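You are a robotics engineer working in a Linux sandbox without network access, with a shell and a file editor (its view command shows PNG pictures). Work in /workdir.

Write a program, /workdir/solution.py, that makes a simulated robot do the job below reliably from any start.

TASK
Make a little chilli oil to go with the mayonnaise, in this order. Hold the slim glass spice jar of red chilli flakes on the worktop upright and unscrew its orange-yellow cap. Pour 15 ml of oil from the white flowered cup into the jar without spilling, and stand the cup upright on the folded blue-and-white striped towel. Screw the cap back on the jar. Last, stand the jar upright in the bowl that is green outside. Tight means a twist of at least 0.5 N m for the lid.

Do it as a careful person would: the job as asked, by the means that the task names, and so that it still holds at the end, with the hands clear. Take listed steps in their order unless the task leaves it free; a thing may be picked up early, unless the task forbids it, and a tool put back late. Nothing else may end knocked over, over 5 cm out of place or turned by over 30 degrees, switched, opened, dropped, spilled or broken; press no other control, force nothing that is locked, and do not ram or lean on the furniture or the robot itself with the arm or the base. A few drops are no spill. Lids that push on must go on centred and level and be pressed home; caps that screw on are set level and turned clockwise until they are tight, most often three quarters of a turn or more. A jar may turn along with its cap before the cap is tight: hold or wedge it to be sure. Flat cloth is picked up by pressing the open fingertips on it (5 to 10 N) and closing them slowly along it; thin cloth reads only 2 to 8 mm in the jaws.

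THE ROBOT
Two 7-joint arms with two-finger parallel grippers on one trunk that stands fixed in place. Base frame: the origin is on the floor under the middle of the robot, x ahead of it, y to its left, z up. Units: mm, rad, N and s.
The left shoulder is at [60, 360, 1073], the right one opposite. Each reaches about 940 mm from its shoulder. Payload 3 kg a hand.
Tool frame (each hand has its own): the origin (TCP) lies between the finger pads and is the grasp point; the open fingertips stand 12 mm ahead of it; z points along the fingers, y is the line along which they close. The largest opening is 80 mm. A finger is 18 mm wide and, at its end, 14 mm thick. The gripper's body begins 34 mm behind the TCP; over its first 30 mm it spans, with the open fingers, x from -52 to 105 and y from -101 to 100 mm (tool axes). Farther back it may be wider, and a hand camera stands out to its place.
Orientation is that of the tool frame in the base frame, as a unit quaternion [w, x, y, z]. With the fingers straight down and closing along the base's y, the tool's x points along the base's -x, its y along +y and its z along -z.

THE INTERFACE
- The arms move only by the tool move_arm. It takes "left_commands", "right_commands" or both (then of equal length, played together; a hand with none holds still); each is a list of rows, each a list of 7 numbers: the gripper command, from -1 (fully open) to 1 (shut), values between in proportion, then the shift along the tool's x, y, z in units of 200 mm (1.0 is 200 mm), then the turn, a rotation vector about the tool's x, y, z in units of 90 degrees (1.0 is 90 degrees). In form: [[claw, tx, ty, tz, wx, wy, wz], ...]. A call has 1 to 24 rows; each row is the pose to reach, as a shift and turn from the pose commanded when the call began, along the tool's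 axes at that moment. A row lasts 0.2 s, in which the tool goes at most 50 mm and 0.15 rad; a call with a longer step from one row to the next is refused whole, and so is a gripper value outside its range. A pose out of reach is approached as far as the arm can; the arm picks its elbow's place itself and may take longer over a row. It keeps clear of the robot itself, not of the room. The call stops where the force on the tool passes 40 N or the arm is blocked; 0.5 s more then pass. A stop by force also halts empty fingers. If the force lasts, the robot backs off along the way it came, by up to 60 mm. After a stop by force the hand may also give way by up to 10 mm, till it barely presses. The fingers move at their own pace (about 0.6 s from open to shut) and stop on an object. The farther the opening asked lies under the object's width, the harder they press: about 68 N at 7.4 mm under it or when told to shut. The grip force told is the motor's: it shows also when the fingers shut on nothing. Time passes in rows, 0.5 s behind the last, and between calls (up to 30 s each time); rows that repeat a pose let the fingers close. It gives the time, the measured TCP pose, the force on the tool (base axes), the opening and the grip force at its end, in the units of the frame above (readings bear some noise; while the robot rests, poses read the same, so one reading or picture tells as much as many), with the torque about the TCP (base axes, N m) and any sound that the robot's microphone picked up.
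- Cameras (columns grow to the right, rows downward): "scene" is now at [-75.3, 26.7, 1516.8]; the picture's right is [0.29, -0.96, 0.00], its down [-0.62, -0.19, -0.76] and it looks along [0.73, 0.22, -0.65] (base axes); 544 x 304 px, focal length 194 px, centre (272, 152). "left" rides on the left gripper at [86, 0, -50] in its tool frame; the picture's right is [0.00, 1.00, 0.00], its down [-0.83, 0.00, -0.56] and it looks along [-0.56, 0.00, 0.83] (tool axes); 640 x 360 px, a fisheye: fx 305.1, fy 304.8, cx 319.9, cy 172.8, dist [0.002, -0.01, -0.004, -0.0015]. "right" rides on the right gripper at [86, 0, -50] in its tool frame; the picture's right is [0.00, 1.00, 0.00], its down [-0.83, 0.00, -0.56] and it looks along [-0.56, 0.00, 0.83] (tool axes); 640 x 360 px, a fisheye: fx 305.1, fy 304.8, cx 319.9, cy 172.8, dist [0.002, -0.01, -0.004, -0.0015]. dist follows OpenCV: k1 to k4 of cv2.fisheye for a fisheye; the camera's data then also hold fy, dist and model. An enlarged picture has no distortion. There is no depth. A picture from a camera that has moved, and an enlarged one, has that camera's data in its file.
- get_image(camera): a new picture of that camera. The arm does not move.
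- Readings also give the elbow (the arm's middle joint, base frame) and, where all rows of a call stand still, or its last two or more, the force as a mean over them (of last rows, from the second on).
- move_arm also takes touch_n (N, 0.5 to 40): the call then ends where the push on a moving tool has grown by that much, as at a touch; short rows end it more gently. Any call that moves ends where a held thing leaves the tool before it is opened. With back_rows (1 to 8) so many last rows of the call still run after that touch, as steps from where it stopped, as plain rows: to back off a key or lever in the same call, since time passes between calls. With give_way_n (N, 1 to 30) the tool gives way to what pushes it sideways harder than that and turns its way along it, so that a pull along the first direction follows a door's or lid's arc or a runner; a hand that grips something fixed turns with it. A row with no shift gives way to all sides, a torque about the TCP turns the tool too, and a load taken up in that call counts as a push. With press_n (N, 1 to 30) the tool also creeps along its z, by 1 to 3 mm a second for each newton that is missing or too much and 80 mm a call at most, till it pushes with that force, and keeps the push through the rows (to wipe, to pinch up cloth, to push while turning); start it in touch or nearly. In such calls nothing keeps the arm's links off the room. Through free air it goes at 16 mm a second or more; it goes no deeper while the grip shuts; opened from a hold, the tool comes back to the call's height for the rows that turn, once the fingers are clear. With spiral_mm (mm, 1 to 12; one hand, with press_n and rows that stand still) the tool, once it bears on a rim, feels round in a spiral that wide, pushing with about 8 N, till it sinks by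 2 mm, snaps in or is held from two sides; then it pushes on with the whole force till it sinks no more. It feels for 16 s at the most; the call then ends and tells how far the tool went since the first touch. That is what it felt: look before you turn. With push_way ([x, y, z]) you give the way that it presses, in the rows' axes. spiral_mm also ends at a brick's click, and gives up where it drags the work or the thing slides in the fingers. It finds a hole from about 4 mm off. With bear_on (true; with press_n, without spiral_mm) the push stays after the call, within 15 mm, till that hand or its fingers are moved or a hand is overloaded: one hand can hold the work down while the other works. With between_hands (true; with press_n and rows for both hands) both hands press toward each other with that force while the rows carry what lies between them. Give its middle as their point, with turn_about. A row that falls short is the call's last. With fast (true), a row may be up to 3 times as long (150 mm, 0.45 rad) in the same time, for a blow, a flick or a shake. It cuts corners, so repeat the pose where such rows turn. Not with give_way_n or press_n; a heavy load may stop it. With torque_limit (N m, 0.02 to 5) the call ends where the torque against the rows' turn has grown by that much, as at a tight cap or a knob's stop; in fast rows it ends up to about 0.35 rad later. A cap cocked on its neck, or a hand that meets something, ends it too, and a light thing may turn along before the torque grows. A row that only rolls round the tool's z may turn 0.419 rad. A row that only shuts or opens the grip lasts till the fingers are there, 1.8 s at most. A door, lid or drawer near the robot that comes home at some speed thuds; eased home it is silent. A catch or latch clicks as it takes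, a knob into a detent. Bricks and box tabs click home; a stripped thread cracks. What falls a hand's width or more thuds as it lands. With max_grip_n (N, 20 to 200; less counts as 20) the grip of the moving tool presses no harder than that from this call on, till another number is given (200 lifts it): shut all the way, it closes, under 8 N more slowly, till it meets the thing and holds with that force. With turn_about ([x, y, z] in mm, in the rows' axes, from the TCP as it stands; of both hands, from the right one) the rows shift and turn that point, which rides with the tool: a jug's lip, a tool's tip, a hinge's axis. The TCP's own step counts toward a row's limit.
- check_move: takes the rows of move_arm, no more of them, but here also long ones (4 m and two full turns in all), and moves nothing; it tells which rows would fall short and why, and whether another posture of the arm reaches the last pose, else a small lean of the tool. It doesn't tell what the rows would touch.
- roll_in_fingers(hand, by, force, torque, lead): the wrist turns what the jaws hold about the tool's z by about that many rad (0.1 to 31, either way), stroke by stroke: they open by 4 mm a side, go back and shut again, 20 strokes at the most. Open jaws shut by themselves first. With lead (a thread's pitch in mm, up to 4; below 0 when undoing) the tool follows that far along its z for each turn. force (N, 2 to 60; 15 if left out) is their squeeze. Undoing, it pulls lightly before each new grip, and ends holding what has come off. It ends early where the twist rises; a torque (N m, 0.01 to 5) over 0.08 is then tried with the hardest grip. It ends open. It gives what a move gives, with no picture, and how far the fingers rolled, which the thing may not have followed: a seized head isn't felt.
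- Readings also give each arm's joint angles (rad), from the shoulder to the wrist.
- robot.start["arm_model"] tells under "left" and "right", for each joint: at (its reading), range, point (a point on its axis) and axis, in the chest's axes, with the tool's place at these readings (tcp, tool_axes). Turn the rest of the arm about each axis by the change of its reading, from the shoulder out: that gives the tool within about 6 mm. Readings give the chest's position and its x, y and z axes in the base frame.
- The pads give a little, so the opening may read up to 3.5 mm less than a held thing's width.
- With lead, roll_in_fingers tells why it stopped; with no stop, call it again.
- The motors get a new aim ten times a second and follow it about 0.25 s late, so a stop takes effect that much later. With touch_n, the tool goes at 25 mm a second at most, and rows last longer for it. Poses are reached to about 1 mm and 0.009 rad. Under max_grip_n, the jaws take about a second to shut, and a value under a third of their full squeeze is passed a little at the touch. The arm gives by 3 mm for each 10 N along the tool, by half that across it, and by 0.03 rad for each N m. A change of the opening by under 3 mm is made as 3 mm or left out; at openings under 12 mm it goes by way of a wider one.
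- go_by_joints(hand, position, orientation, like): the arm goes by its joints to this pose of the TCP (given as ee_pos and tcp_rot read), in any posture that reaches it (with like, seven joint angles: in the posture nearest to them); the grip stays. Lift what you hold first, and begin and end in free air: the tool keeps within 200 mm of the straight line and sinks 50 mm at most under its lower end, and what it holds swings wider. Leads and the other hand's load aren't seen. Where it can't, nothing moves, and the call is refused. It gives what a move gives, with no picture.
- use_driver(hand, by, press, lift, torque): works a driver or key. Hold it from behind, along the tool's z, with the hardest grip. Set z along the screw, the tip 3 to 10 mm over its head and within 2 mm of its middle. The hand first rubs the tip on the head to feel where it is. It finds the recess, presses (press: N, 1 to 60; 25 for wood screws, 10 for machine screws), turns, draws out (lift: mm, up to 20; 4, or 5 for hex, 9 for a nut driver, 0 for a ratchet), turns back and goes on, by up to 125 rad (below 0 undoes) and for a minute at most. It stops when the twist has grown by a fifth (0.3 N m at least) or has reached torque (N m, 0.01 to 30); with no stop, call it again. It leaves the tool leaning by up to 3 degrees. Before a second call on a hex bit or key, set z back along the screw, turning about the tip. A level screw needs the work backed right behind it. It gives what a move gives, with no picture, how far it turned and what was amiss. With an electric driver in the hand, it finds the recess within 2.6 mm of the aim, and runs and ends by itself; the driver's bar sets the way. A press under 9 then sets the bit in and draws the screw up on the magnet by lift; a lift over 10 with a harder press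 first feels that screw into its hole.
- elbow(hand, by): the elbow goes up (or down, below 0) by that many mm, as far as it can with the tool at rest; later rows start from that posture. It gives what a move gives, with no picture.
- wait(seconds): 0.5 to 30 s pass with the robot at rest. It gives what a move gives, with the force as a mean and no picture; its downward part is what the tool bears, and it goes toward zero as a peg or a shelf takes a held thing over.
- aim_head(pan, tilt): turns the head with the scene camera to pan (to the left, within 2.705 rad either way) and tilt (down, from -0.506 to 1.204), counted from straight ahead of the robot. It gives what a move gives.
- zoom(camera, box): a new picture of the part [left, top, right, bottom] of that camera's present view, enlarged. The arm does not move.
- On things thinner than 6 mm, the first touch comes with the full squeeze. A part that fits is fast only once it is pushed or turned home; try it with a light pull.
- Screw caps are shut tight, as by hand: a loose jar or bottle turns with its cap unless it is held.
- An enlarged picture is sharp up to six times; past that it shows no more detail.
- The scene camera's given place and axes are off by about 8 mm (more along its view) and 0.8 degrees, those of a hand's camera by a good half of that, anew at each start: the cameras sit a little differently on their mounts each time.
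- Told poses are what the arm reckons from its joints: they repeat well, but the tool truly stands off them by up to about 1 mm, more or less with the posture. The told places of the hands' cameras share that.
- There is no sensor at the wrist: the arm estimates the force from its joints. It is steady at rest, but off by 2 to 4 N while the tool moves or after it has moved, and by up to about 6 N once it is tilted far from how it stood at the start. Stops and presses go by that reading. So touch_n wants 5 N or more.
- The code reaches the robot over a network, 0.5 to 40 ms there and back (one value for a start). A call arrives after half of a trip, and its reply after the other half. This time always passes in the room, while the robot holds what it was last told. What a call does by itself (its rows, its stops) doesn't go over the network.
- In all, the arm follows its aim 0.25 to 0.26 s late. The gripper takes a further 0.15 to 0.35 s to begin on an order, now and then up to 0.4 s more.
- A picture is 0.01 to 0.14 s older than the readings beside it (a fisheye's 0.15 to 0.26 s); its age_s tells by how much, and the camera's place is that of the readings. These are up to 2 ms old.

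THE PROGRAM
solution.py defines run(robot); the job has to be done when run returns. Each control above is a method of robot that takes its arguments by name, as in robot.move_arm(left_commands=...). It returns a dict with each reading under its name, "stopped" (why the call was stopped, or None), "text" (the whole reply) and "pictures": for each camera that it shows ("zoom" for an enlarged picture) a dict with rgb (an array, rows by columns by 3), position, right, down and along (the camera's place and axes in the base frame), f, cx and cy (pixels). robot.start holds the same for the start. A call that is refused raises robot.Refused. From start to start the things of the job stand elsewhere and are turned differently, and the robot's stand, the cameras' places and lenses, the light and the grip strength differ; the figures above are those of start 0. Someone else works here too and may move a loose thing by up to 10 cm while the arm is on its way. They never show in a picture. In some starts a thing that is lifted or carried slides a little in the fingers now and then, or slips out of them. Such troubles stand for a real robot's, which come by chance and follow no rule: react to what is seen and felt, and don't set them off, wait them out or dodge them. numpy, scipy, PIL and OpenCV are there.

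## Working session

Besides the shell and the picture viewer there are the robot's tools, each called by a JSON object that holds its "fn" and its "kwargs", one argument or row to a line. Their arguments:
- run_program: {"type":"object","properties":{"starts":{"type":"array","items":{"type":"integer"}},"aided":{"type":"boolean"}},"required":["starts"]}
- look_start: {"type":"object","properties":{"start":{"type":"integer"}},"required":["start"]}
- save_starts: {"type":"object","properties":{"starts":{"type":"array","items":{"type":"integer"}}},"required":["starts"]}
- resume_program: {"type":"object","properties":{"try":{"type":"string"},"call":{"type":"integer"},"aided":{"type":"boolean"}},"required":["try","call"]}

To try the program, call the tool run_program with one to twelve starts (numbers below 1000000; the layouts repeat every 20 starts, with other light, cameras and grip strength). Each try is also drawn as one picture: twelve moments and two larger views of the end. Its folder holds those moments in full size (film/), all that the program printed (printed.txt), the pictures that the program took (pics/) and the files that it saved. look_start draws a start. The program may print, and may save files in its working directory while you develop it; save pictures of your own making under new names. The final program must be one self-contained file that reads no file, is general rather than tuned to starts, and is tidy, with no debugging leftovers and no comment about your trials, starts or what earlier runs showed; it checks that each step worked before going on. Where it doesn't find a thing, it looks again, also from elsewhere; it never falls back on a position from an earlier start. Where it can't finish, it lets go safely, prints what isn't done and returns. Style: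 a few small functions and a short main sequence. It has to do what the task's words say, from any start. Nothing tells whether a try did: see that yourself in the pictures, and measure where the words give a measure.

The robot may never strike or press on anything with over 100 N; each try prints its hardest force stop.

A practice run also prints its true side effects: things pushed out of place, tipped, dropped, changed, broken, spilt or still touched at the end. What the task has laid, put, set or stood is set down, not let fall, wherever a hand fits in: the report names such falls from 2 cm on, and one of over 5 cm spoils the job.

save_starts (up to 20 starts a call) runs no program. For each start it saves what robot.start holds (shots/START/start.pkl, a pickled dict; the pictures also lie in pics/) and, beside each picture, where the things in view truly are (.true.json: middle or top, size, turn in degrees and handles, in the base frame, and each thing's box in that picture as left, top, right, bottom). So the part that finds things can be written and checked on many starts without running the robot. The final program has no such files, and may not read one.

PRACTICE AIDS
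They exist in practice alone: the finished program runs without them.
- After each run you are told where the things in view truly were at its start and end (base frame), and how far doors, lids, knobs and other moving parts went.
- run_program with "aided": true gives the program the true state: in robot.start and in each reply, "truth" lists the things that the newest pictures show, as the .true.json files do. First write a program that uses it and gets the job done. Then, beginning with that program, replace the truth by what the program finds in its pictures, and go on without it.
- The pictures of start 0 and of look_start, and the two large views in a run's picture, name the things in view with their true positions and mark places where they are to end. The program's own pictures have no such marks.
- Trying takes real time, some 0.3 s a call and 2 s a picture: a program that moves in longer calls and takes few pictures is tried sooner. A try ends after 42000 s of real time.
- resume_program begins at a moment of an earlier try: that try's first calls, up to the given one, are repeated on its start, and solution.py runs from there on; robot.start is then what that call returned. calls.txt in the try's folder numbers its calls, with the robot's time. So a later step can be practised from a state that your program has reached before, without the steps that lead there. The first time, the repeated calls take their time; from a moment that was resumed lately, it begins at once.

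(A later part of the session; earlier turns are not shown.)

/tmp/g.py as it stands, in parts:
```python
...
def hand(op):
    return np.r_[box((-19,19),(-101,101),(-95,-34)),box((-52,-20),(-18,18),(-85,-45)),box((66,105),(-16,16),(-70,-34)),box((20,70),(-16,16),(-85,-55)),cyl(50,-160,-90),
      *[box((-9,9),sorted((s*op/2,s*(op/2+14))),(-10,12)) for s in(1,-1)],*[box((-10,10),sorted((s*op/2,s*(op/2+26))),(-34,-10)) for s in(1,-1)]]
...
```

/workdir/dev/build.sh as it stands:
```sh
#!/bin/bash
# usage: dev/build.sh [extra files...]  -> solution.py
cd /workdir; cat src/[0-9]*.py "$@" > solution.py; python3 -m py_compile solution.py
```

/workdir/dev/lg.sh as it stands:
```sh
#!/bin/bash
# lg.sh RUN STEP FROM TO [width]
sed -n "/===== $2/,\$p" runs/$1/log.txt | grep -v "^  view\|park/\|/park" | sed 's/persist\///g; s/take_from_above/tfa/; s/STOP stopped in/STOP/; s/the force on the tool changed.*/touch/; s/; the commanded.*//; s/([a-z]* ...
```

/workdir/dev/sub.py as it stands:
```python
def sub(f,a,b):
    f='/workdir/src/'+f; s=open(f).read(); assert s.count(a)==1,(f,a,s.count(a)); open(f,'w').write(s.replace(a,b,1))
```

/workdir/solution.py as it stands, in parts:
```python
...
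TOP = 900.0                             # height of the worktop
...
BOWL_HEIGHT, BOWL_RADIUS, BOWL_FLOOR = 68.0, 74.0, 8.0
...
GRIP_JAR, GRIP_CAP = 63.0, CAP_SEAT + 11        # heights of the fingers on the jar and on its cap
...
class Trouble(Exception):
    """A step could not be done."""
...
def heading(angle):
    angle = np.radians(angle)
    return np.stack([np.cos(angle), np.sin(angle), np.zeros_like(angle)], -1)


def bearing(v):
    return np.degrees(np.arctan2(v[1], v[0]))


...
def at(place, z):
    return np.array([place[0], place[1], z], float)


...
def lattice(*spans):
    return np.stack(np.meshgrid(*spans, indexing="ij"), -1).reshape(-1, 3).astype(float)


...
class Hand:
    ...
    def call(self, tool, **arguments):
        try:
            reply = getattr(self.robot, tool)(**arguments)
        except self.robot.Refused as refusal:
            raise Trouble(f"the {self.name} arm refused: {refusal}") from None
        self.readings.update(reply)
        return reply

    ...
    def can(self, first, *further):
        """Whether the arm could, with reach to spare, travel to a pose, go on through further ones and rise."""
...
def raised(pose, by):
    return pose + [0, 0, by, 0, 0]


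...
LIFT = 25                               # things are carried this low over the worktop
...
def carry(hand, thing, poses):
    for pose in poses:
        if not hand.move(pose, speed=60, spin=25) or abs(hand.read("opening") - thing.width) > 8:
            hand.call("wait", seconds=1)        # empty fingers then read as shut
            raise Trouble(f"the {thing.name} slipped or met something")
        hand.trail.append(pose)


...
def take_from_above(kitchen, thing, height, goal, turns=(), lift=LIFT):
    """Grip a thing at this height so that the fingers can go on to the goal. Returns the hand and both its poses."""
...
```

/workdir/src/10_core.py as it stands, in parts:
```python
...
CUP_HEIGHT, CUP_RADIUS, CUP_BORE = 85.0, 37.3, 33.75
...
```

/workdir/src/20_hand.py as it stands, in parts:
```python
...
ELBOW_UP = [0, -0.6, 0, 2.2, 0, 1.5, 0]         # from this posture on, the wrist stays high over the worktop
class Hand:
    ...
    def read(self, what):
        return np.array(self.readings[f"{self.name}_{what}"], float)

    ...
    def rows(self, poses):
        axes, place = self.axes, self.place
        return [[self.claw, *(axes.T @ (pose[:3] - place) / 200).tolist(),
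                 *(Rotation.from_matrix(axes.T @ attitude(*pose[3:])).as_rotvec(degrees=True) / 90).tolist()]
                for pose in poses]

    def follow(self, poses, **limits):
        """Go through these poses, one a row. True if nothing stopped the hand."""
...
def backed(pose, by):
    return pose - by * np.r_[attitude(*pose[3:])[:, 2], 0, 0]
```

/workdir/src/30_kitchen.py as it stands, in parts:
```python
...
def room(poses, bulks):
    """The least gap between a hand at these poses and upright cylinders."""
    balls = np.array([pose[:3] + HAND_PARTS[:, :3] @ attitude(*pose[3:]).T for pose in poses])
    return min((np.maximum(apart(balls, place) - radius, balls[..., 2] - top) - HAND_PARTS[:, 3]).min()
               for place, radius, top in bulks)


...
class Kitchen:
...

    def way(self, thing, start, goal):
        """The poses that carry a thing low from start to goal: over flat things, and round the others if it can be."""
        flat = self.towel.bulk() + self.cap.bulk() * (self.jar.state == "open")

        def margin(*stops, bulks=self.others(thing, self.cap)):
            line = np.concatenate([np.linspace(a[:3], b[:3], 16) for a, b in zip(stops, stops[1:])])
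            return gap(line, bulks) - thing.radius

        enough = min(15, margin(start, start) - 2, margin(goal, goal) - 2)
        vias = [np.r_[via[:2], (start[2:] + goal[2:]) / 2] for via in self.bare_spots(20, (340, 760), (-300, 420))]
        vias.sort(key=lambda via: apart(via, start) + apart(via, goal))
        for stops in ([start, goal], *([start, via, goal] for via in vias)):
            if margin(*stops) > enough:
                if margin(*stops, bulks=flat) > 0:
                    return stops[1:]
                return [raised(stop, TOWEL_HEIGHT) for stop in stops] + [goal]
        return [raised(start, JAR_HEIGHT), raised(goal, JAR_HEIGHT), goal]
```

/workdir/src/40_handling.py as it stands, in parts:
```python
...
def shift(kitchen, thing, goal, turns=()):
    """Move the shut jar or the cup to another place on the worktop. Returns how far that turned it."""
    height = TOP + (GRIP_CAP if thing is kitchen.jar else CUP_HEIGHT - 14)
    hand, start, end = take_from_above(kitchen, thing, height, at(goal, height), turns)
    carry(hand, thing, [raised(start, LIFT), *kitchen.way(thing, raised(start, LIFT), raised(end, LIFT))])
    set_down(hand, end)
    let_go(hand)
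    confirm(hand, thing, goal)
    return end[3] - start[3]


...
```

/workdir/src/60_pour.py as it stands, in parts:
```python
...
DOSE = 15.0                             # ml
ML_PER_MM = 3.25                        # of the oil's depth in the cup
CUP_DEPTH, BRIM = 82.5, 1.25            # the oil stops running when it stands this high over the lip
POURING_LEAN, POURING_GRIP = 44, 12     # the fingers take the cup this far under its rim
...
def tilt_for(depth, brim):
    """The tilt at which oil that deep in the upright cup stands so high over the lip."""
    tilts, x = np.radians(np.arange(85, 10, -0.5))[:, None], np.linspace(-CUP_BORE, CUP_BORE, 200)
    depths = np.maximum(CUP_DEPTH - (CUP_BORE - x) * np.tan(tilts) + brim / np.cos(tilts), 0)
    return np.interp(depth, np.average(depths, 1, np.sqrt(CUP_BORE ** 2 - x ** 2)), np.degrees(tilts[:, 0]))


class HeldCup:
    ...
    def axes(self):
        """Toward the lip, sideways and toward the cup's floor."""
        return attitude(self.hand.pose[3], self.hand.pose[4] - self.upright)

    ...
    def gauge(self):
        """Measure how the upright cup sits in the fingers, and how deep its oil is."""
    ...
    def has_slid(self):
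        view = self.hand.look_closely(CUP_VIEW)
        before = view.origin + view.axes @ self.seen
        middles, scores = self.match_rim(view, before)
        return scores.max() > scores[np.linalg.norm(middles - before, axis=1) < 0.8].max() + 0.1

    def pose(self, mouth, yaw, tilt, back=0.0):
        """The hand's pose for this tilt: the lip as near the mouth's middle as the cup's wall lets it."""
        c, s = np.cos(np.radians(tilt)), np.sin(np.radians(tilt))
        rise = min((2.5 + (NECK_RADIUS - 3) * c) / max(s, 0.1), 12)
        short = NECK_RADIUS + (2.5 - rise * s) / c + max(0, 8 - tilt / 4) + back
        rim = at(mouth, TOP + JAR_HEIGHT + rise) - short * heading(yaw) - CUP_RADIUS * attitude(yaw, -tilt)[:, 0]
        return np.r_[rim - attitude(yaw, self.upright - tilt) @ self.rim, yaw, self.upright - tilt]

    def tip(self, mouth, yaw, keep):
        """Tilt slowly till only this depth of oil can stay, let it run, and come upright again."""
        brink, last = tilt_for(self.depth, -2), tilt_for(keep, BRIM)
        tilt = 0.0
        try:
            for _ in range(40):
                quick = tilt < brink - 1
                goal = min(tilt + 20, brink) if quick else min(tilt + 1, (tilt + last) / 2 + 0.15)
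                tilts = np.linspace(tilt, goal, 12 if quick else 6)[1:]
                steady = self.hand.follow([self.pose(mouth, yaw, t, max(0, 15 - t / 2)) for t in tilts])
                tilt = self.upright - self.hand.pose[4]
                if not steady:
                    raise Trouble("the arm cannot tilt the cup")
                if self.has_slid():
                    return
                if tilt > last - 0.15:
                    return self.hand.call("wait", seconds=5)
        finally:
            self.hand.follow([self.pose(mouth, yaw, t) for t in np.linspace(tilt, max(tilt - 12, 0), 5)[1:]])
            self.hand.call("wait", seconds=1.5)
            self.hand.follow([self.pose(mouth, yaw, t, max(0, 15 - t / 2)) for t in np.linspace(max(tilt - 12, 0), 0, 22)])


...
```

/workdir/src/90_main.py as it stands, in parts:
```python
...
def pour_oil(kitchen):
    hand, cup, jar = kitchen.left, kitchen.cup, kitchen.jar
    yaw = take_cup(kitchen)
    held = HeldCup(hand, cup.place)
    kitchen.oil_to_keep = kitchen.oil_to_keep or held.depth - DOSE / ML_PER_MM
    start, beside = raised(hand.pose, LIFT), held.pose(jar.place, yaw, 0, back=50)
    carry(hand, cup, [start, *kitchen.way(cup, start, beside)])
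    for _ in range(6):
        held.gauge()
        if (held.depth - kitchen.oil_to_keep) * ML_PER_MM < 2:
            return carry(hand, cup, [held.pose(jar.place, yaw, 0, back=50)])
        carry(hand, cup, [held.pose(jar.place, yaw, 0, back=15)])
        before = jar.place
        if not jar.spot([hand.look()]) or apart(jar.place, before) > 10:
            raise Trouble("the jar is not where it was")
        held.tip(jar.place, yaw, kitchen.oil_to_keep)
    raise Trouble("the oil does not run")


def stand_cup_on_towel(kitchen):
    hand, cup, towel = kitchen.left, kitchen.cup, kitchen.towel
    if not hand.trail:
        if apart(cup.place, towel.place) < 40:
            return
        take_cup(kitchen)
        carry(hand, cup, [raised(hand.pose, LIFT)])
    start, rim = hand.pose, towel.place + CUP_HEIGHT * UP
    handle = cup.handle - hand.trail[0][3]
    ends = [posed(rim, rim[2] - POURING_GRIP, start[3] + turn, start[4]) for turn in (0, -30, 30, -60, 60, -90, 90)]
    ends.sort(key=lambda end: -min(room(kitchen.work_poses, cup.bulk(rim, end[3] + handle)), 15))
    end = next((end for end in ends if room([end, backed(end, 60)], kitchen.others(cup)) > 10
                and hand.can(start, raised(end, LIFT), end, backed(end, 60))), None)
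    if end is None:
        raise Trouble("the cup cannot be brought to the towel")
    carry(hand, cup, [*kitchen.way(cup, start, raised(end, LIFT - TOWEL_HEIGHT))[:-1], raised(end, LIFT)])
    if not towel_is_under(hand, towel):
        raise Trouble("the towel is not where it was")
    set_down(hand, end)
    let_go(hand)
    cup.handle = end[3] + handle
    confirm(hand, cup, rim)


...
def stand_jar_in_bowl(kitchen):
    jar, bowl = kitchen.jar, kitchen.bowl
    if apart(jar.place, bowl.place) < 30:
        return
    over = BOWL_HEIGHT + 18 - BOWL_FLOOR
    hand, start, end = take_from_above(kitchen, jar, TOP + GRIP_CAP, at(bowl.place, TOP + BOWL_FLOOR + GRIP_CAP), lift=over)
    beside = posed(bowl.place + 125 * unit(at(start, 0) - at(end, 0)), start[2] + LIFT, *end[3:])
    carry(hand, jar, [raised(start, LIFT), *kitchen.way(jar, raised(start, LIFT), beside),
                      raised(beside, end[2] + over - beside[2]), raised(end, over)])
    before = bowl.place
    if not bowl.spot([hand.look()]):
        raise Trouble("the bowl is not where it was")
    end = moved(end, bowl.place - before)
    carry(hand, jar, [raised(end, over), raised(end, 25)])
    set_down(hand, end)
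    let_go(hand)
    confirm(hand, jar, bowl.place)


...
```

{"fn": "run_program", "kwargs": {
  "starts": [180,182,183,185,186,187],
  "aided": true
}}

```text
start 180: the program ran to its end; ended at 530 s after 346 calls; force stops 0; side effects: none; picture: runs/052_start180/film.png
truly, at the start (base frame, mm): chilli flakes jar middle [907.0, 316.0, 950.0], turned 56.0 degrees; flowered cup middle [587.0, -34.0, 943.0], turned 12.0 degrees; folded tea towel middle [704.0, 458.0, 908.0], turned 158.0 degrees; dip bowl top [692.0, -241.0, 908.0], turned -164.0 degrees
truly, at the end (base frame, mm): chilli flakes jar middle [692.0, -243.0, 958.0], turned 18.0 degrees; flowered cup middle [694.0, 465.0, 959.0], turned 29.0 degrees; folded tea towel middle [704.0, 458.0, 908.0], turned 158.0 degrees; dip bowl top [692.0, -241.0, 908.0], turned -164.0 degrees; lid middle [692.0, -243.0, 1002.0], turned 139.0 degrees; green bowl middle [692.0, -241.0, 934.0], turned -164.0 degrees
truly, parts that move: kitchen scale tare button slides from 0 (shut) to 2 (open) mm: -0 at the start, -0 to -0 on the way, -0 at the end; kettle switch turns from 0 (shut) to 14 (open) degrees: 0 at the start, 0 to 0 on the way, 0 at the end; kettle lid turns from 0 (shut) to 82 (open) degrees: -0 at the start, -0 to -0 on the way, -0 at the end; top drawer slides from 0 (shut) to 475 (open) mm: 0 at the start, 0 to 0 on the way, 0 at the end; second drawer slides from 0 (shut) to 475 (open) mm: 0 at the start, 0 to 0 on the way, 0 at the end; blender turbo key slides from 0 (shut) to 2 (open) mm: -0 at the start, -0 to -0 on the way, -0 at the end; blender on key slides from 0 (shut) to 2 (open) mm: -0 at the start, -0 to -0 on the way, -0 at the end; speed dial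 turns from 0 (shut) to 160 (open) degrees: 0 at the start, 0 to 0 on the way, 0 at the end
t 530 depths [25.01, 25.02, 20.68]
All done.

start 182: the program ran to its end; ended at 554 s after 343 calls; force stops 0; side effects: none; picture: runs/052_start182/film.png
truly, at the start (base frame, mm): chilli flakes jar middle [812.0, 268.0, 950.0], turned 42.0 degrees; flowered cup middle [543.0, -65.0, 943.0], turned 25.0 degrees; folded tea towel middle [613.0, 161.0, 908.0], turned -70.0 degrees; dip bowl top [611.0, -264.0, 908.0], turned -163.0 degrees; green bowl middle [611.0, -264.0, 934.0], turned -163.0 degrees; lid middle [812.0, 268.0, 994.0], turned 42.0 degrees; stick blender middle [969.0, -296.0, 1171.0], turned -70.0 degrees
truly, at the end (base frame, mm): chilli flakes jar middle [612.0, -261.0, 958.0], turned -12.0 degrees; flowered cup middle [606.0, 173.0, 959.0], turned 21.0 degrees; folded tea towel middle [613.0, 161.0, 908.0], turned -70.0 degrees; dip bowl top [611.0, -264.0, 908.0], turned -163.0 degrees; lid middle [612.0, -261.0, 1003.0], turned 123.0 degrees; green bowl middle [611.0, -264.0, 934.0], turned -163.0 degrees
truly, parts that move: kitchen scale tare button slides from 0 (shut) to 2 (open) mm: -0 at the start, -0 to -0 on the way, -0 at the end; top drawer slides from 0 (shut) to 475 (open) mm: 0 at the start, 0 to 0 on the way, 0 at the end; second drawer slides from 0 (shut) to 475 (open) mm: 0 at the start, 0 to 0 on the way, 0 at the end; socket switch turns from -9 (shut) to 9 (open) degrees: 9 at the start, 9 to 9 on the way, 9 at the end; kettle lid turns from 0 (shut) to 82 (open) degrees: -0 at the start, -0 to -0 on the way, -0 at the end; kettle switch turns from 0 (shut) to 14 (open) degrees: 0 at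 the start, 0 to 0 on the way, 0 at the end; blender turbo key slides from 0 (shut) to 2 (open) mm: -0 at the start, -0 to -0 on the way, -0 at the end; blender on key slides from 0 (shut) to 2 (open) mm: -0 at the start, -0 to -0 on the way, -0 at the end
t 554 depths [25.89, 25.88, 21.67]
All done.

start 183: the program ran to its end; ended at 562 s after 377 calls; force stops 0; side effects: none; picture: runs/052_start183/film.png
truly, at the start (base frame, mm): chilli flakes jar middle [842.0, 12.0, 950.0], turned -79.0 degrees; flowered cup middle [587.0, -138.0, 943.0], turned -112.0 degrees; folded tea towel middle [671.0, 222.0, 908.0], turned 26.0 degrees; dip bowl top [632.0, -403.0, 908.0], turned -100.0 degrees
truly, at the end (base frame, mm): chilli flakes jar middle [633.0, -403.0, 958.0], turned -124.0 degrees; flowered cup middle [672.0, 233.0, 959.0], turned -22.0 degrees; folded tea towel middle [671.0, 222.0, 908.0], turned 26.0 degrees; dip bowl top [632.0, -403.0, 908.0], turned -100.0 degrees; lid middle [633.0, -403.0, 1003.0], turned -9.0 degrees; green bowl middle [632.0, -403.0, 934.0], turned -100.0 degrees
truly, parts that move: kitchen scale tare button slides from 0 (shut) to 2 (open) mm: -0 at the start, -0 to -0 on the way, -0 at the end; socket switch turns from -9 (shut) to 9 (open) degrees: 9 at the start, 9 to 9 on the way, 9 at the end; kettle switch turns from 0 (shut) to 14 (open) degrees: 0 at the start, 0 to 0 on the way, 0 at the end; top drawer slides from 0 (shut) to 475 (open) mm: 0 at the start, 0 to 0 on the way, 0 at the end; second drawer slides from 0 (shut) to 475 (open) mm: 0 at the start, 0 to 0 on the way, 0 at the end; blender turbo key slides from 0 (shut) to 2 (open) mm: -0 at the start, -0 to -0 on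 the way, -0 at the end; blender on key slides from 0 (shut) to 2 (open) mm: -0 at the start, -0 to -0 on the way, -0 at the end; speed dial turns from 0 (shut) to 160 (open) degrees: 0 at the start, 0 to 0 on the way, 0 at the end
t 562 depths [25.0, 24.97, 19.72]
All done.

start 185: the program ran to its end; ended at 561 s after 340 calls; force stops 0; side effects: none; picture: runs/052_start185/film.png
truly, at the start (base frame, mm): chilli flakes jar middle [753.0, 126.0, 950.0], turned -148.0 degrees; flowered cup middle [680.0, -116.0, 943.0], turned -129.0 degrees; folded tea towel middle [705.0, 342.0, 908.0], turned 130.0 degrees; dip bowl top [662.0, -327.0, 908.0], turned 99.0 degrees; lid middle [753.0, 126.0, 994.0], turned -148.0 degrees; green bowl middle [662.0, -327.0, 934.0], turned 99.0 degrees; blender turbo key middle [945.0, -354.0, 1203.0], slid to -0.0 (shut 0.0, open 2.0); stick blender middle [969.0, -346.0, 1171.0], turned -70.0 degrees
truly, at the end (base frame, mm): chilli flakes jar middle [660.0, -329.0, 958.0], turned 157.0 degrees; flowered cup middle [708.0, 345.0, 959.0], turned -23.0 degrees; folded tea towel middle [705.0, 342.0, 908.0], turned 130.0 degrees; dip bowl top [662.0, -327.0, 908.0], turned 99.0 degrees; lid middle [660.0, -329.0, 1003.0], turned -78.0 degrees; green bowl middle [662.0, -327.0, 934.0], turned 99.0 degrees
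truly, parts that move: blender turbo key slides from 0 (shut) to 2 (open) mm: -0 at the start, -0 to -0 on the way, -0 at the end; kitchen scale tare button slides from 0 (shut) to 2 (open) mm: -0 at the start, -0 to -0 on the way, -0 at the end; socket switch turns from -9 (shut) to 9 (open) degrees: 9 at the start, 9 to 9 on the way, 9 at the end; kettle switch turns from 0 (shut) to 14 (open) degrees: 0 at the start, 0 to 0 on the way, 0 at the end; top drawer slides from 0 (shut) to 475 (open) mm: 0 at the start, 0 to 0 on the way, 0 at the end; second drawer slides from 0 (shut) to 475 (open) mm: 0 at the start, 0 to 0 on the way, 0 at the end; blender on key slides from 0 (shut) to 2 (open) mm: -0 at the start, -0 to -0 on the way, -0 at the end; speed dial turns from 0 (shut) to 160 (open) degrees: 0 at the start, 0 to 0 on the way, 0 at the end
t 561 depths [26.39, 26.46, 22.07]
All done.

start 186: the program ran to its end; ended at 703 s after 416 calls; force stops 0; side effects: none; picture: runs/052_start186/film.png
truly, at the start (base frame, mm): chilli flakes jar middle [695.0, -64.0, 950.0], turned -23.0 degrees; flowered cup middle [534.0, -206.0, 943.0], turned 160.0 degrees; folded tea towel middle [480.0, 304.0, 908.0], turned 26.0 degrees; dip bowl top [529.0, -480.0, 908.0], turned -107.0 degrees; lid middle [695.0, -64.0, 994.0], turned -23.0 degrees; kitchen scale tare button middle [834.0, -45.0, 919.0], slid to -0.0 (shut 0.0, open 2.0); blender on key middle [851.0, -502.0, 1227.0], slid to -0.0 (shut 0.0, open 2.0); blender turbo key middle [845.0, -504.0, 1203.0], slid to -0.0 (shut 0.0, open 2.0)
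truly, at the end (base frame, mm): chilli flakes jar middle [529.0, -481.0, 958.0], turned -63.0 degrees; flowered cup middle [471.0, 295.0, 959.0], turned 134.0 degrees; folded tea towel middle [480.0, 304.0, 908.0], turned 26.0 degrees; dip bowl top [529.0, -480.0, 908.0], turned -106.0 degrees; lid middle [529.0, -481.0, 1002.0], turned 67.0 degrees; green bowl middle [529.0, -480.0, 934.0], turned -106.0 degrees; blender turbo key middle [845.0, -504.0, 1203.0], slid to -0.0 (shut 0.0, open 2.0); blender on key middle [851.0, -502.0, 1227.0], slid to -0.0 (shut 0.0, open 2.0)
truly, parts that move: kitchen scale tare button slides from 0 (shut) to 2 (open) mm: -0 at the start, -0 to -0 on the way, -0 at the end; blender on key slides from 0 (shut) to 2 (open) mm: -0 at the start, -0 to -0 on the way, -0 at the end; blender turbo key slides from 0 (shut) to 2 (open) mm: -0 at the start, -0 to -0 on the way, -0 at the end; socket switch turns from -9 (shut) to 9 (open) degrees: 9 at the start, 9 to 9 on the way, 9 at the end; kettle switch turns from 0 (shut) to 14 (open) degrees: 0 at the start, 0 to 0 on the way, 0 at the end; top drawer slides from 0 (shut) to 475 (open) mm: 0 at the start, 0 to 0 on the way, 0 at the end; second drawer slides from 0 (shut) to 475 (open) mm: 0 at the start, 0 to 0 on the way, 0 at the end; speed dial turns from 0 (shut) to 160 (open) degrees: 0 at the start, 0 to 0 on the way, 0 at the end
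stand_cup_on_towel: the cup slipped or met something
stand_cup_on_towel: the cup slipped or met something
t 702 depths [25.81, 25.81, 25.43, 20.99]
All done.

start 187: the program ran to its end; ended at 526 s after 311 calls; force stops 0; side effects: none; picture: runs/052_start187/film.png
truly, at the start (base frame, mm): chilli flakes jar middle [698.0, 226.0, 950.0], turned 44.0 degrees; flowered cup middle [516.0, 15.0, 943.0], turned -1.0 degrees; folded tea towel middle [488.0, 344.0, 908.0], turned -14.0 degrees; dip bowl top [488.0, -365.0, 908.0], turned -141.0 degrees; stick blender middle [819.0, -346.0, 1171.0], turned -70.0 degrees; lid middle [698.0, 226.0, 994.0], turned 44.0 degrees; blender shaft middle [770.0, -363.0, 1000.0], turned -70.0 degrees; green bowl middle [488.0, -365.0, 934.0], turned -141.0 degrees; blending beaker middle [743.0, -372.0, 977.0], turned -90.0 degrees
truly, at the end (base frame, mm): chilli flakes jar middle [489.0, -366.0, 958.0], turned -1.0 degrees; flowered cup middle [493.0, 350.0, 959.0], turned -4.0 degrees; folded tea towel middle [488.0, 344.0, 908.0], turned -14.0 degrees; dip bowl top [488.0, -365.0, 908.0], turned -141.0 degrees; lid middle [489.0, -366.0, 1003.0], turned 126.0 degrees; green bowl middle [488.0, -365.0, 934.0], turned -141.0 degrees; blender turbo key middle [795.0, -354.0, 1203.0], slid to -0.0 (shut 0.0, open 2.0); blender on key middle [801.0, -352.0, 1227.0], slid to -0.0 (shut 0.0, open 2.0); stick blender middle [819.0, -346.0, 1171.0], turned -70.0 degrees; blender shaft middle [770.0, -363.0, 1000.0], turned -70.0 degrees; blending beaker middle [743.0, -372.0, 977.0], turned -90.0 degrees; speed dial middle [832.0, -341.0, 1269.0], turned to 0.0 degrees (shut 0.0, open 160.0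)
truly, parts that move: kitchen scale tare button slides from 0 (shut) to 2 (open) mm: -0 at the start, -0 to -0 on the way, -0 at the end; socket switch turns from -9 (shut) to 9 (open) degrees: 9 at the start, 9 to 9 on the way, 9 at the end; kettle switch turns from 0 (shut) to 14 (open) degrees: 0 at the start, 0 to 0 on the way, 0 at the end; kettle lid turns from 0 (shut) to 82 (open) degrees: -0 at the start, -0 to -0 on the way, -0 at the end; top drawer slides from 0 (shut) to 475 (open) mm: 0 at the start, 0 to 0 on the way, 0 at the end; blender turbo key slides from 0 (shut) to 2 (open) mm: -0 at the start, -0 to -0 on the way, -0 at the end; second drawer slides from 0 (shut) to 475 (open) mm: 0 at the start, 0 to 0 on the way, 0 at the end; blender on key slides from 0 (shut) to 2 (open) mm: -0 at the start, -0 to -0 on the way, -0 at the end
t 526 depths [22.92, 22.94, 17.86]
All done.
```

```bash
cd /workdir; for r in runs/03[145]_* runs/041_* runs/052_* runs/02[345]_*; do grep -h "depths \[" $r/printed.txt | tail -1 | sed "s/.*depths//" | python3 -c "
import sys
s=sys.stdin.read().strip()
if s:
    d=eval(s); print('$(basename $r | sed s/_start/:/)', d[0], [round((d[0]-x)*3.25,1) for x in d[2:]],end=' | ')
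"; done; echo; dev/lg.sh 052_start186 pour_oil 1 400 150 | grep  "gauge d\|STOP\|====\|op 0\|op [0-9]\.\|SOUND" | head -30
```

```text
031:100 21.36 [14.5] | 031:118 26.51 [0.6, 0.7, 0.7, 0.7, 1.2, -0.1, 0.7, 1.9, 1.9, 1.9, 1.9, 2.6, -0.0, -0.0, 0.8, 0.8, 0.8, 0.7, 2.0, -0.0, -0.0, 1.0, 0.8, 0.7, 0.7, 0.7, 0.1, 0.0, 0.9, 0.9, 0.8, 0.8, 1.0, 0.0, 1.6, 0.9, 0.9, 0.8, 0.9, 1.4, 0.0, 0.6, 1.7, 1.6, 0.8, 0.7, 0.8, 0.1, -0.1, 0.9, 0.7, 1.4, 0.8, 0.7] | 031:120 25.96 [16.9] | 031:140 23.27 [-0.1, -0.1, 15.8] | 031:142 21.03 [15.7] | 031:144 22.69 [16.6] | 031:147 21.63 [14.3] | 031:149 23.1 [16.4] | 031:151 23.36 [15.9] | 031:157 19.39 [13.7] | 034:160 24.88 [17.0] | 034:161 24.35 [15.4] | 034:163 23.68 [15.4] | 034:165 23.5 [1.6, 17.7] | 034:166 25.01 [15.7] | 034:168 24.71 [16.2] | 034:169 21.25 [14.1] | 034:178 25.57 [17.3] | 035:162 19.89 [13.7] | 035:167 25.85 [17.5] | 035:170 23.45 [15.0] | 035:171 25.35 [14.7] | 035:172 25.66 [15.7] | 035:173 22.93 [13.2] | 035:174 24.92 [14.3] | 035:175 24.48 [1.8, 13.8] | 035:176 22.79 [16.1] | 035:177 20.78 [-0.2, 14.0] | 035:179 22.2 [14.9] | 041:181 20.64 [15.4] | 041:184 22.8 [15.6] | 041:188 25.47 [16.0] | 041:190 23.55 [16.1] | 041:193 23.7 [1.0, 1.1, 12.8, 14.6] | 041:195 22.71 [0.5, 15.2] | 041:196 20.97 [15.0] | 041:198 23.11 [14.4] | 052:180 25.01 [14.1] | 052:182 25.89 [13.7] | 052:183 25.0 [17.2] | 052:185 26.39 [14.0] | 052:186 25.81 [1.2, 15.7] | 052:187 22.92 [16.4] | 023:103 21.55 [15.4] | 023:104 26.38 [16.7] | 023:105 20.84 [0.0, 13.5] | 023:106 24.29 [16.2] | 023:108 19.34 [14.5] | 023:110 24.87 [15.5] | 024:100 21.38 [-0.3, -0.3, -0.9, -0.5] | 024:102 21.92 [15.7] | 024:110 24.83 [14.8] | 024:111 19.77 [0.7, 13.9] | 024:112 22.64 [14.2] | 024:114 23.28 [11.5, 15.6] | 024:115 23.86 [17.2] | 024:116 19.11 [11.7, 12.9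] | 024:118 26.53 [7.7, 14.6] | 024:119 26.12 [16.2] | 025:102 21.9 [16.6] | 025:112 22.63 [15.0] | 025:123 26.39 [15.8] | 025:125 20.72 [14.8] | 025:126 25.54 [18.0] | 025:128 20.6 [14.4] | 025:133 25.31 [16.3] | 025:134 24.29 [14.5] | 025:136 21.88 [14.6] | 
===== pour_oil
 gauge depth 25.81 upright 44.63 [8.3 0.2 -8.5]
 gauge depth 25.81 upright 44.23 [8.2 -0.3 -8.3]
 gauge depth 25.43 upright 44.23 [8.8 -0.4 -7.5]
 gauge depth 20.99 upright 44.13 [8.6 0.1 -7.7]
===== stand_cup_on_towel
336.2 l set_down/_leant/_sounds [539.2 -194.6 974.1 18.1 44. ] op 74.0 F [0.5 -1. -1. ] Mz 0.0 q [44 36 18 88 -63 63 -71] {'touch_n': 6} STOP row 9 to
388.2 l carry/_leant/_sounds [573.2 -85.4 1015.6 17.3 44. ] op 40.8 F [0.6 -0.1 2.1] Mz 0.02 q [33 21 17 106 -63 52 -75] STOP row 11 the held thing le
389.7 l stand_cup_on_towel/carry/_leant/_sounds [573.2 -85.3 1015.6 17.3 44. ] op 0.0 F [0.9 -0.1 2.4] Mz -0.07 q [33 21 17 106 -63 52 -75] {'seconds'
455.7 l set_down/_leant/_sounds [480.1 301.8 990. 9.6 44.2] op 73.8 F [1.9 -1.1 -1.1] Mz -0.08 q [5 -19 -5 158 -108 9 -66] {'touch_n': 6} STOP row 8 t
===== shut_jar
494.4 r set_down/_leant/_sounds [499. 39.7 1014.2 222.8 -7. ] op 38.0 F [-0.3 1.8 -0.3] Mz -0.05 q [23 8 19 119 -4 46 2] {'touch_n': 6} STOP row 4 tou
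497.0 r set_down/_leant/_sounds [500.7 39.5 1014.5 222.6 -7.3] op 38.0 F [-1.1 1.2 0.6] Mz -0.08 q [23 8 19 119 -4 46 2] {'touch_n': 10} STOP row 2 to
499.6 r set_down/_leant/_sounds [499.9 41.3 1014.3 222.6 -6.5] op 38.0 F [0.7 1.1 -0.2] Mz -0.06 q [24 9 19 118 -4 47 2] {'touch_n': 10} STOP row 2 to
502.2 r set_down/_leant/_sounds [498.7 41. 1014.2 222.8 -7. ] op 38.0 F [-0.2 -0.2 -0.5] Mz 0.03 q [24 8 19 119 -4 46 2] {'touch_n': 10} STOP row 3 to
504.8 r set_down/_leant/_sounds [498.5 40.4 1014.3 222.8 -7.4] op 38.0 F [-0.5 1.2 -0.9] Mz -0.05 q [24 8 19 120 -4 45 3] {'touch_n': 10} STOP row 3 t
510.1 r set_down/_leant/_sounds [498.2 39.5 1003.2 222.6 -7. ] op 38.0 F [0.8 -0.3 -1.2] Mz 0.12 q [24 9 19 120 -4 44 2] {'touch_n': 6} STOP row 10 to
===== stand_jar_in_bowl
695.1 r set_down/_leant/_sounds [528.4 -480.9 1003.8 165.5 -7. ] op 38.5 F [0.8 -0.1 0.3] Mz 0.01 q [-10 -9 -5 142 -1 40 1] {'touch_n': 6} STOP row 9 
```

```bash
cd /workdir; cat > /tmp/a.py <<'E'
exec(open('dev/ld.py').read())
import re
R=[]
for f in sorted(glob.glob('runs/0[2-5]*/printed.txt')):
    if not 23<=int(f[5:8])<=52: continue
    m=re.findall(r'depths (\[.*\])',open(f).read())
    if m:
        d=eval(m[-1])
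        if 3<=len(d)<=4 and d[0]-d[-2]<0.6 and d[0]-d[-1]>3: R.append((d[0],d[-1]))
R=np.array(R); print(len(R))
keep=R[:,0]-15/3.25; tilt=np.array([tilt_for(k,BRIM) for k in keep])
err=(keep-R[:,1])*3.25; print('now',err.mean(),err.std(),tilt.min(),tilt.max())
p=np.polyfit(R[:,0],err,1); print(p,(err-np.polyval(p,R[:,0])).std(),np.sort(err-np.polyval(p,R[:,0]))[[0,1,-2,-1]])
def left(t,brim,D):
    x=np.linspace(-CUP_BORE,CUP_BORE,200); t=np.radians(t)[:,None]
    return np.average(np.maximum(D-(CUP_BORE-x)*np.tan(t)+brim/np.cos(t),0),1,np.sqrt(CUP_BORE**2-x**2))
for D in (82.5,81,80,78,76,74,72):
    r=least_squares(lambda b:left(tilt,b[0],D)-R[:,1],[1.2]); print(D,r.x,(r.fun*3.25).std())
E
python3 /tmp/a.py
```

```text
59
now 0.387372881355935 1.1830756942172511 65.67637432949904 71.60104585454836
[ 0.28 -6.06] 1.0478791543577126 [-2.39 -2.2   1.97  2.27]
82.5 [1.16] 1.1773290221039232
81 [1.72] 1.107717785335252
80 [2.09] 1.0751052858911045
78 [2.84] 1.0481194769142559
76 [3.58] 1.0745366431735162
74 [4.33] 1.150518462866173
72 [5.07] 1.2676995415388703
```

```bash
cd /workdir; dev/lg.sh 052_start186 stand_cup_on_towel 1 12 260; dev/lg.sh 052_start186 pour_oil 1 14 160
```

```text
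===== stand_cup_on_towel
311.4 l carry/_leant/_sounds [440.4 -59.8 1017.5 60.1 44.3] op 74.0 F [0. 1.3 -0.6] Mz -0.01 q [43 20 19 103 -42 88 -44] 
316.1 l carry/_leant/_sounds [654.2 -116.3 1017.4 60.1 44.4] op 74.0 F [0.6 -0.2 0.9] Mz -0.14 q [48 66 8 28 -49 102 -72] ['left hand out of reach, approached as far as the arm can: row 20 (row 20: the arm is stretched; short by 11.0 mm and 0.0 rad)']
317.6 l stand_cup_on_towel/carry/_leant/_sounds [654.3 -116.7 1016.9 60. 44.2] op 74.0 F [-0.6 0.3 1. ] Mz -0.1 q [48 67 8 25 -49 103 -72] {'seconds': 1} 
322.5 l clear_hands/_leant/_sounds [440.3 -59.5 1017.9 60. 44.2] op 74.0 F [0.9 -0.3 0.8] Mz 0.12 q [44 20 18 103 -42 88 -44] 
323.8 l clear_hands/_leant/_sounds [440.8 -58.9 1000.7 60. 44.2] op 74.0 F [-0.4 0. -0.4] Mz -0.01 q [44 21 18 104 -42 86 -43] 
325.5 l clear_hands/_leant/_sounds [458.7 -30. 1000.4 60. 44.2] op 74.0 F [-0.9 0.8 -0.3] Mz 0.0 q [42 18 17 108 -43 83 -45] 
326.6 l clear_hands/_leant/_sounds [459.8 -29.1 1000.7 60.1 44.4] op 74.0 F [-1. 1.2 0.1] Mz -0.17 q [42 18 16 108 -43 83 -44] 
328.3 l clear_hands/_leant/_sounds [442.4 -59.3 999.9 60. 44.2] op 74.0 F [0.2 -0.1 -0.4] Mz 0.05 q [44 21 18 104 -42 86 -43] 
332.2 l clear_hands/_leant/_sounds [539.2 -194.5 998.9 18.1 44.2] op 74.0 F [1.5 0.2 -1.2] Mz 0.15 q [43 34 18 88 -62 63 -72] 
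334.0 l set_down/_leant/_sounds [539.2 -194.5 978.6 17.6 44. ] op 74.0 F [2. 0.3 -1. ] Mz 0.1 q [43 36 18 89 -63 62 -71] {'touch_n': 10} 
336.2 l set_down/_leant/_sounds [539.2 -194.6 974.1 18.1 44. ] op 74.0 F [0.5 -1. -1. ] Mz 0.0 q [44 36 18 88 -63 63 -71] {'touch_n': 6} STOP row 9 touch
===== pour_oil
208.3 l travel/_leant/_sounds [496.7 -195.2 1093.3 21.1 42.9] op 80.0 F [1.3 0.3 0.7] Mz -0.14 q [45 26 21 87 -55 74 -76] 
209.4 l travel/_leant/_sounds [497.8 -206.7 1090.1 18.2 44.4] op 80.0 F [1.1 0.5 1.3] Mz -0.08 q [45 27 21 86 -57 72 -77] 
210.7 l travel/_leant/_sounds [497.9 -206.9 1016.1 18.4 43.9] op 80.0 F [0.9 0.1 0.8] Mz 0.05 q [46 31 19 90 -60 67 -71] 
 spot cup 1 [539.4 -194.8 985. ] 218.0 err -1.1 -1.1
212.0 l take_cup/take/grip/_leant/_sounds [497.9 -206.9 1016.3 18.4 43.9] op 80.0 F [0.9 0.1 0.8] Mz 0.05 q [46 31 19 90 -60 67 -71] 
213.1 l travel/_leant/_sounds [500.5 -207.4 1016.1 17.8 43.9] op 80.0 F [0.5 0.2 0.6] Mz -0.07 q [46 32 19 90 -60 67 -71] 
214.4 l take/_leant/_sounds [515.9 -202.4 997.5 17.8 43.9] op 80.0 F [1.4 -0.8 0.8] Mz 0.04 q [45 33 19 90 -61 65 -71] 
216.7 l take/_leant/_sounds [539.6 -194.2 973.6 18. 44.2] op 80.0 F [0.1 -0.3 -0.2] Mz 0.04 q [44 36 17 89 -63 62 -70] {'touch_n': 12} 
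218.3 l take_cup/take/grip/_leant/_sounds [539.6 -194.3 973.7 18.1 44.2] op 74.2 F [0.5 -0.9 0.1] Mz 0.1 q [44 36 17 89 -63 62 -70] 
222.8 l __init__/_myg/gauge/_leant/_sounds [539.5 -194.3 973.7 18.1 44.2] op 74.2 F [-0.8 0.3 0.6] Mz 0.08 q [44 36 17 89 -63 62 -70] {'seconds': 4} 
 gauge depth 25.81 upright 44.63 [8.3 0.2 -8.5]
224.8 l carry/_leant/_sounds [539.7 -194.7 998.4 18.1 44.2] op 74.2 F [1. -1.1 -1.1] Mz -0.03 q [44 34 18 88 -62 64 -72] 
228.8 l carry/_leant/_sounds [442.3 -59.9 1000.7 60.1 44.1] op 74.2 F [1.2 -0.1 0.5] Mz 0.13 q [45 21 17 104 -42 86 -43] 
```

```bash
cd /workdir; python3 - <<'E'
exec(open('dev/sub.py').read())
sub('30_kitchen.py','def way(self, thing, start, goal):','def way(self, hand, thing, start, goal):')
sub('30_kitchen.py','''            if margin(*stops) > enough:
''','''            if margin(*stops) > enough and (len(stops) == 2 or hand.can(*stops)):
''')
sub('40_handling.py','kitchen.way(thing, raised','kitchen.way(hand, thing, raised')
sub('90_main.py','kitchen.way(cup, start, beside)','kitchen.way(hand, cup, start, beside)')
sub('90_main.py','kitchen.way(cup, start, raised(end','kitchen.way(hand, cup, start, raised(end')
sub('90_main.py','kitchen.way(jar, raised','kitchen.way(hand, jar, raised')
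sub('60_pour.py','CUP_DEPTH, BRIM = 82.5, 1.25 ','CUP_DEPTH, BRIM = 82.5, 1.17 ')
sub('60_pour.py','''        """Tilt slowly till only this depth of oil can stay, let it run, and come upright again."""''',
'''        """Tilt slowly till only this depth of oil can stay, let it run, and come upright. False if the cup slid first."""''')
sub('60_pour.py','''                if self.has_slid():
                    return
                if tilt > last - 0.15:
                    return self.hand.call("wait", seconds=5)
''','''                if self.has_slid():
                    return False
                if tilt > last - 0.15:
                    break
            self.hand.call("wait", seconds=5)
            return True
''')
sub('90_main.py','''    for _ in range(6):
        held.gauge()
        if (held.depth - kitchen.oil_to_keep) * ML_PER_MM < 2:
''','''    pours = 0
    for _ in range(6):
        held.gauge()
        if (held.depth - kitchen.oil_to_keep) * ML_PER_MM < 2:
''')
sub('90_main.py','''        held.tip(jar.place, yaw, kitchen.oil_to_keep)
''','''        pours += held.tip(jar.place, yaw, kitchen.oil_to_keep - 0.4 * pours)    # a further pour needs more tilt
''')
E
bash dev/build.sh; awk 'length>120' solution.py | wc -l; awk 'length>124 {print FILENAME": "FNR": "length}' src/*.py; python3 -m pyflakes solution.py 2>&1 | head; python3 - <<'E'
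import re,ast
s=open('/workdir/solution.py').read()
t=ast.parse(s)
names=[n.name for n in ast.walk(t) if isinstance(n,(ast.FunctionDef,ast.ClassDef))]+[x.id for n in t.body if isinstance(n,ast.Assign) for x in ast.walk(n.targets[0]) if isinstance(x,ast.Name)]
print([n for n in names if len(re.findall(r'\b'+n+r'\b',s))<2])
print([c for c in re.findall(r'^    "(\w+)": \(\(',s,re.M) if s.count('"%s"'%c)<2])
E
```

```text
10
python3.13: No module named pyflakes
[]
[]
```

```bash
cd /workdir; awk 'length>120 {print FILENAME":"FNR": "$0}' src/*.py
```

```text
src/15_find.py:11:     beyond = np.multiply.outer([1.17, 1.29], radii[-1] * heading(bearing(guess - view.origin) + np.linspace(-50, 50, 12)))
src/20_hand.py:90:         return "every row is in reach" in self.robot.check_move(**{self.name + "_commands": self.rows(poses[1:])})["text"]
src/20_hand.py:106:             self.call("go_by_joints", hand=self.name, position=home[:3].tolist(), orientation=[0, 0, 1, 0], like=ELBOW_UP)
src/30_kitchen.py:13:     [("right", 560, -330, 180, 20), ("left", 620, 90, 180, 22), ("left", 700, 130, 165, 0), ("left", 640, 380, 180, 12)],
src/50_cap.py:90:     """Turn the gripped cap clockwise by small steps till the twist between the hands shows it tight. Returns the turn."""
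src/60_pour.py:34:         middles = near + lattice(np.arange(-8, 8.1, 0.25), np.arange(-1, 1.1, 0.5), np.arange(-4, 9, 0.5)) @ self.axes().T
src/60_pour.py:68:         """Tilt slowly till only this depth of oil can stay, let it run, and come upright. False if the cup slid first."""
src/60_pour.py:89:             self.hand.follow([self.pose(mouth, yaw, t, max(0, 15 - t / 2)) for t in np.linspace(max(tilt - 12, 0), 0, 22)])
src/60_pour.py:105:                 and room(pouring, bulks) > 10 and kitchen.left.can(backed(pose, 60), pose, raised(pose, LIFT), *pouring)):
src/90_main.py:76:     hand, start, end = take_from_above(kitchen, jar, TOP + GRIP_CAP, at(bowl.place, TOP + BOWL_FLOOR + GRIP_CAP), lift=over)
```

```bash
cd /workdir; python3 - <<'E'
exec(open('dev/sub.py').read())
sub('15_find.py','''    beyond = np.multiply.outer([1.17, 1.29], radii[-1] * heading(bearing(guess - view.origin) + np.linspace(-50, 50, 12)))
''','''    far_side = heading(bearing(guess - view.origin) + np.linspace(-50, 50, 12))
    beyond = np.multiply.outer([1.17, 1.29], radii[-1] * far_side)
''')
sub('20_hand.py','''        return "every row is in reach" in self.robot.check_move(**{self.name + "_commands": self.rows(poses[1:])})["text"]
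''','''        verdict = self.robot.check_move(**{self.name + "_commands": self.rows(poses[1:])})
        return "every row is in reach" in verdict["text"]
''')
sub('20_hand.py','''position=home[:3].tolist(), orientation=[0, 0, 1, 0], like=ELBOW_UP)''','''like=ELBOW_UP,
                      position=home[:3].tolist(), orientation=[0, 0, 1, 0])''')
sub('30_kitchen.py','''("left", 700, 130, 165, 0), ("left", 640, 380, 180, 12)],''','''("left", 700, 130, 165, 0),
     ("left", 640, 380, 180, 12)],''')
sub('50_cap.py','''"""Turn the gripped cap clockwise by small steps till the twist between the hands shows it tight. Returns the turn."""''','''"""Turn the gripped cap clockwise bit by bit till the twist between the hands shows it tight. Returns the turn."""''')
sub('60_pour.py','''        middles = near + lattice(np.arange(-8, 8.1, 0.25), np.arange(-1, 1.1, 0.5), np.arange(-4, 9, 0.5)) @ self.axes().T
''','''        slides = lattice(np.arange(-8, 8.1, 0.25), np.arange(-1, 1.1, 0.5), np.arange(-4, 9, 0.5))
        middles = near + slides @ self.axes().T
''')
sub('60_pour.py','''"""Tilt slowly till only this depth of oil can stay, let it run, and come upright. False if the cup slid first."""''','''"""Tilt slowly till only this depth of oil can stay, let it run, and come upright. False if the cup slid."""''')
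sub('60_pour.py','''            self.hand.follow([self.pose(mouth, yaw, t) for t in np.linspace(tilt, max(tilt - 12, 0), 5)[1:]])
            self.hand.call("wait", seconds=1.5)
            self.hand.follow([self.pose(mouth, yaw, t, max(0, 15 - t / 2)) for t in np.linspace(max(tilt - 12, 0), 0, 22)])
''','''            dripping = max(tilt - 12, 0)
            self.hand.follow([self.pose(mouth, yaw, t) for t in np.linspace(tilt, dripping, 5)[1:]])
            self.hand.call("wait", seconds=1.5)
            self.hand.follow([self.pose(mouth, yaw, t, max(0, 15 - t / 2)) for t in np.linspace(dripping, 0, 22)])
''')
sub('60_pour.py','''                and room(pouring, bulks) > 10 and kitchen.left.can(backed(pose, 60), pose, raised(pose, LIFT), *pouring)):''','''                and room(pouring, bulks) > 10
                and kitchen.left.can(backed(pose, 60), pose, raised(pose, LIFT), *pouring)):''')
sub('90_main.py','''    over = BOWL_HEIGHT + 18 - BOWL_FLOOR
    hand, start, end = take_from_above(kitchen, jar, TOP + GRIP_CAP, at(bowl.place, TOP + BOWL_FLOOR + GRIP_CAP), lift=over)
''','''    height, over = TOP + GRIP_CAP, BOWL_HEIGHT + 18 - BOWL_FLOOR
    hand, start, end = take_from_above(kitchen, jar, height, at(bowl.place, height + BOWL_FLOOR), lift=over)
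''')
sub('90_main.py','''    return False


def run''','''    return False


def run''')
sub('90_main.py','''        raise Trouble("the jar is not where it was")
''','''        raise Trouble("the jar is not where it was")
''')
sub('90_main.py','''        if (held.depth - kitchen.oil_to_keep) * ML_PER_MM < 2:
''','''        if (held.depth - kitchen.oil_to_keep) * ML_PER_MM < 2:
''')
sub('90_main.py','''    for _ in range(6):
        held.gauge()
''','''    for _ in range(6):
        held.gauge()
''')
sub('90_main.py','''            return carry(hand, cup, [held.pose(jar.place, yaw, 0, back=50)])
''','''            print(f"Poured about {DOSE - (held.depth - kitchen.oil_to_keep) * ML_PER_MM:.0f} ml of oil.")
            return carry(hand, cup, [held.pose(jar.place, yaw, 0, back=50)])
''')
E
python3 - <<'E'
exec(open('/workdir/dev/sub.py').read())
import os; os.chdir('/workdir')
sub('90_main.py','''        if (held.depth - kitchen.oil_to_keep) * ML_PER_MM < 2:
            print(f"Poured about {DOSE - (held.depth - kitchen.oil_to_keep) * ML_PER_MM:.0f} ml of oil.")
''','''        missing = (held.depth - kitchen.oil_to_keep) * ML_PER_MM
        if missing < 2:
            print(f"Poured {DOSE - missing:.1f} ml of oil, by the level in the cup.")
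''')
E
bash dev/build.sh; awk 'length>120' solution.py | wc -l; tail -60 solution.py | head -20; grep -n "truth\|pickle\|open(" solution.py
```

```text
0
    set_down(hand, end)
    let_go(hand)
    cup.handle = end[3] + handle
    confirm(hand, cup, rim)


def shut_jar(kitchen):
    if kitchen.jar.state == "open":
        put_cap_on(kitchen)
    grip_jar_and_cap(kitchen, -STROKE)
    turn = tighten(kitchen.right, kitchen.left)
    clear_hands(kitchen)
    if turn < 170:
        open_jar(kitchen)
        raise Trouble("the cap sat askew")
    kitchen.jar.state = "tight"


def stand_jar_in_bowl(kitchen):
    jar, bowl = kitchen.jar, kitchen.bowl
```

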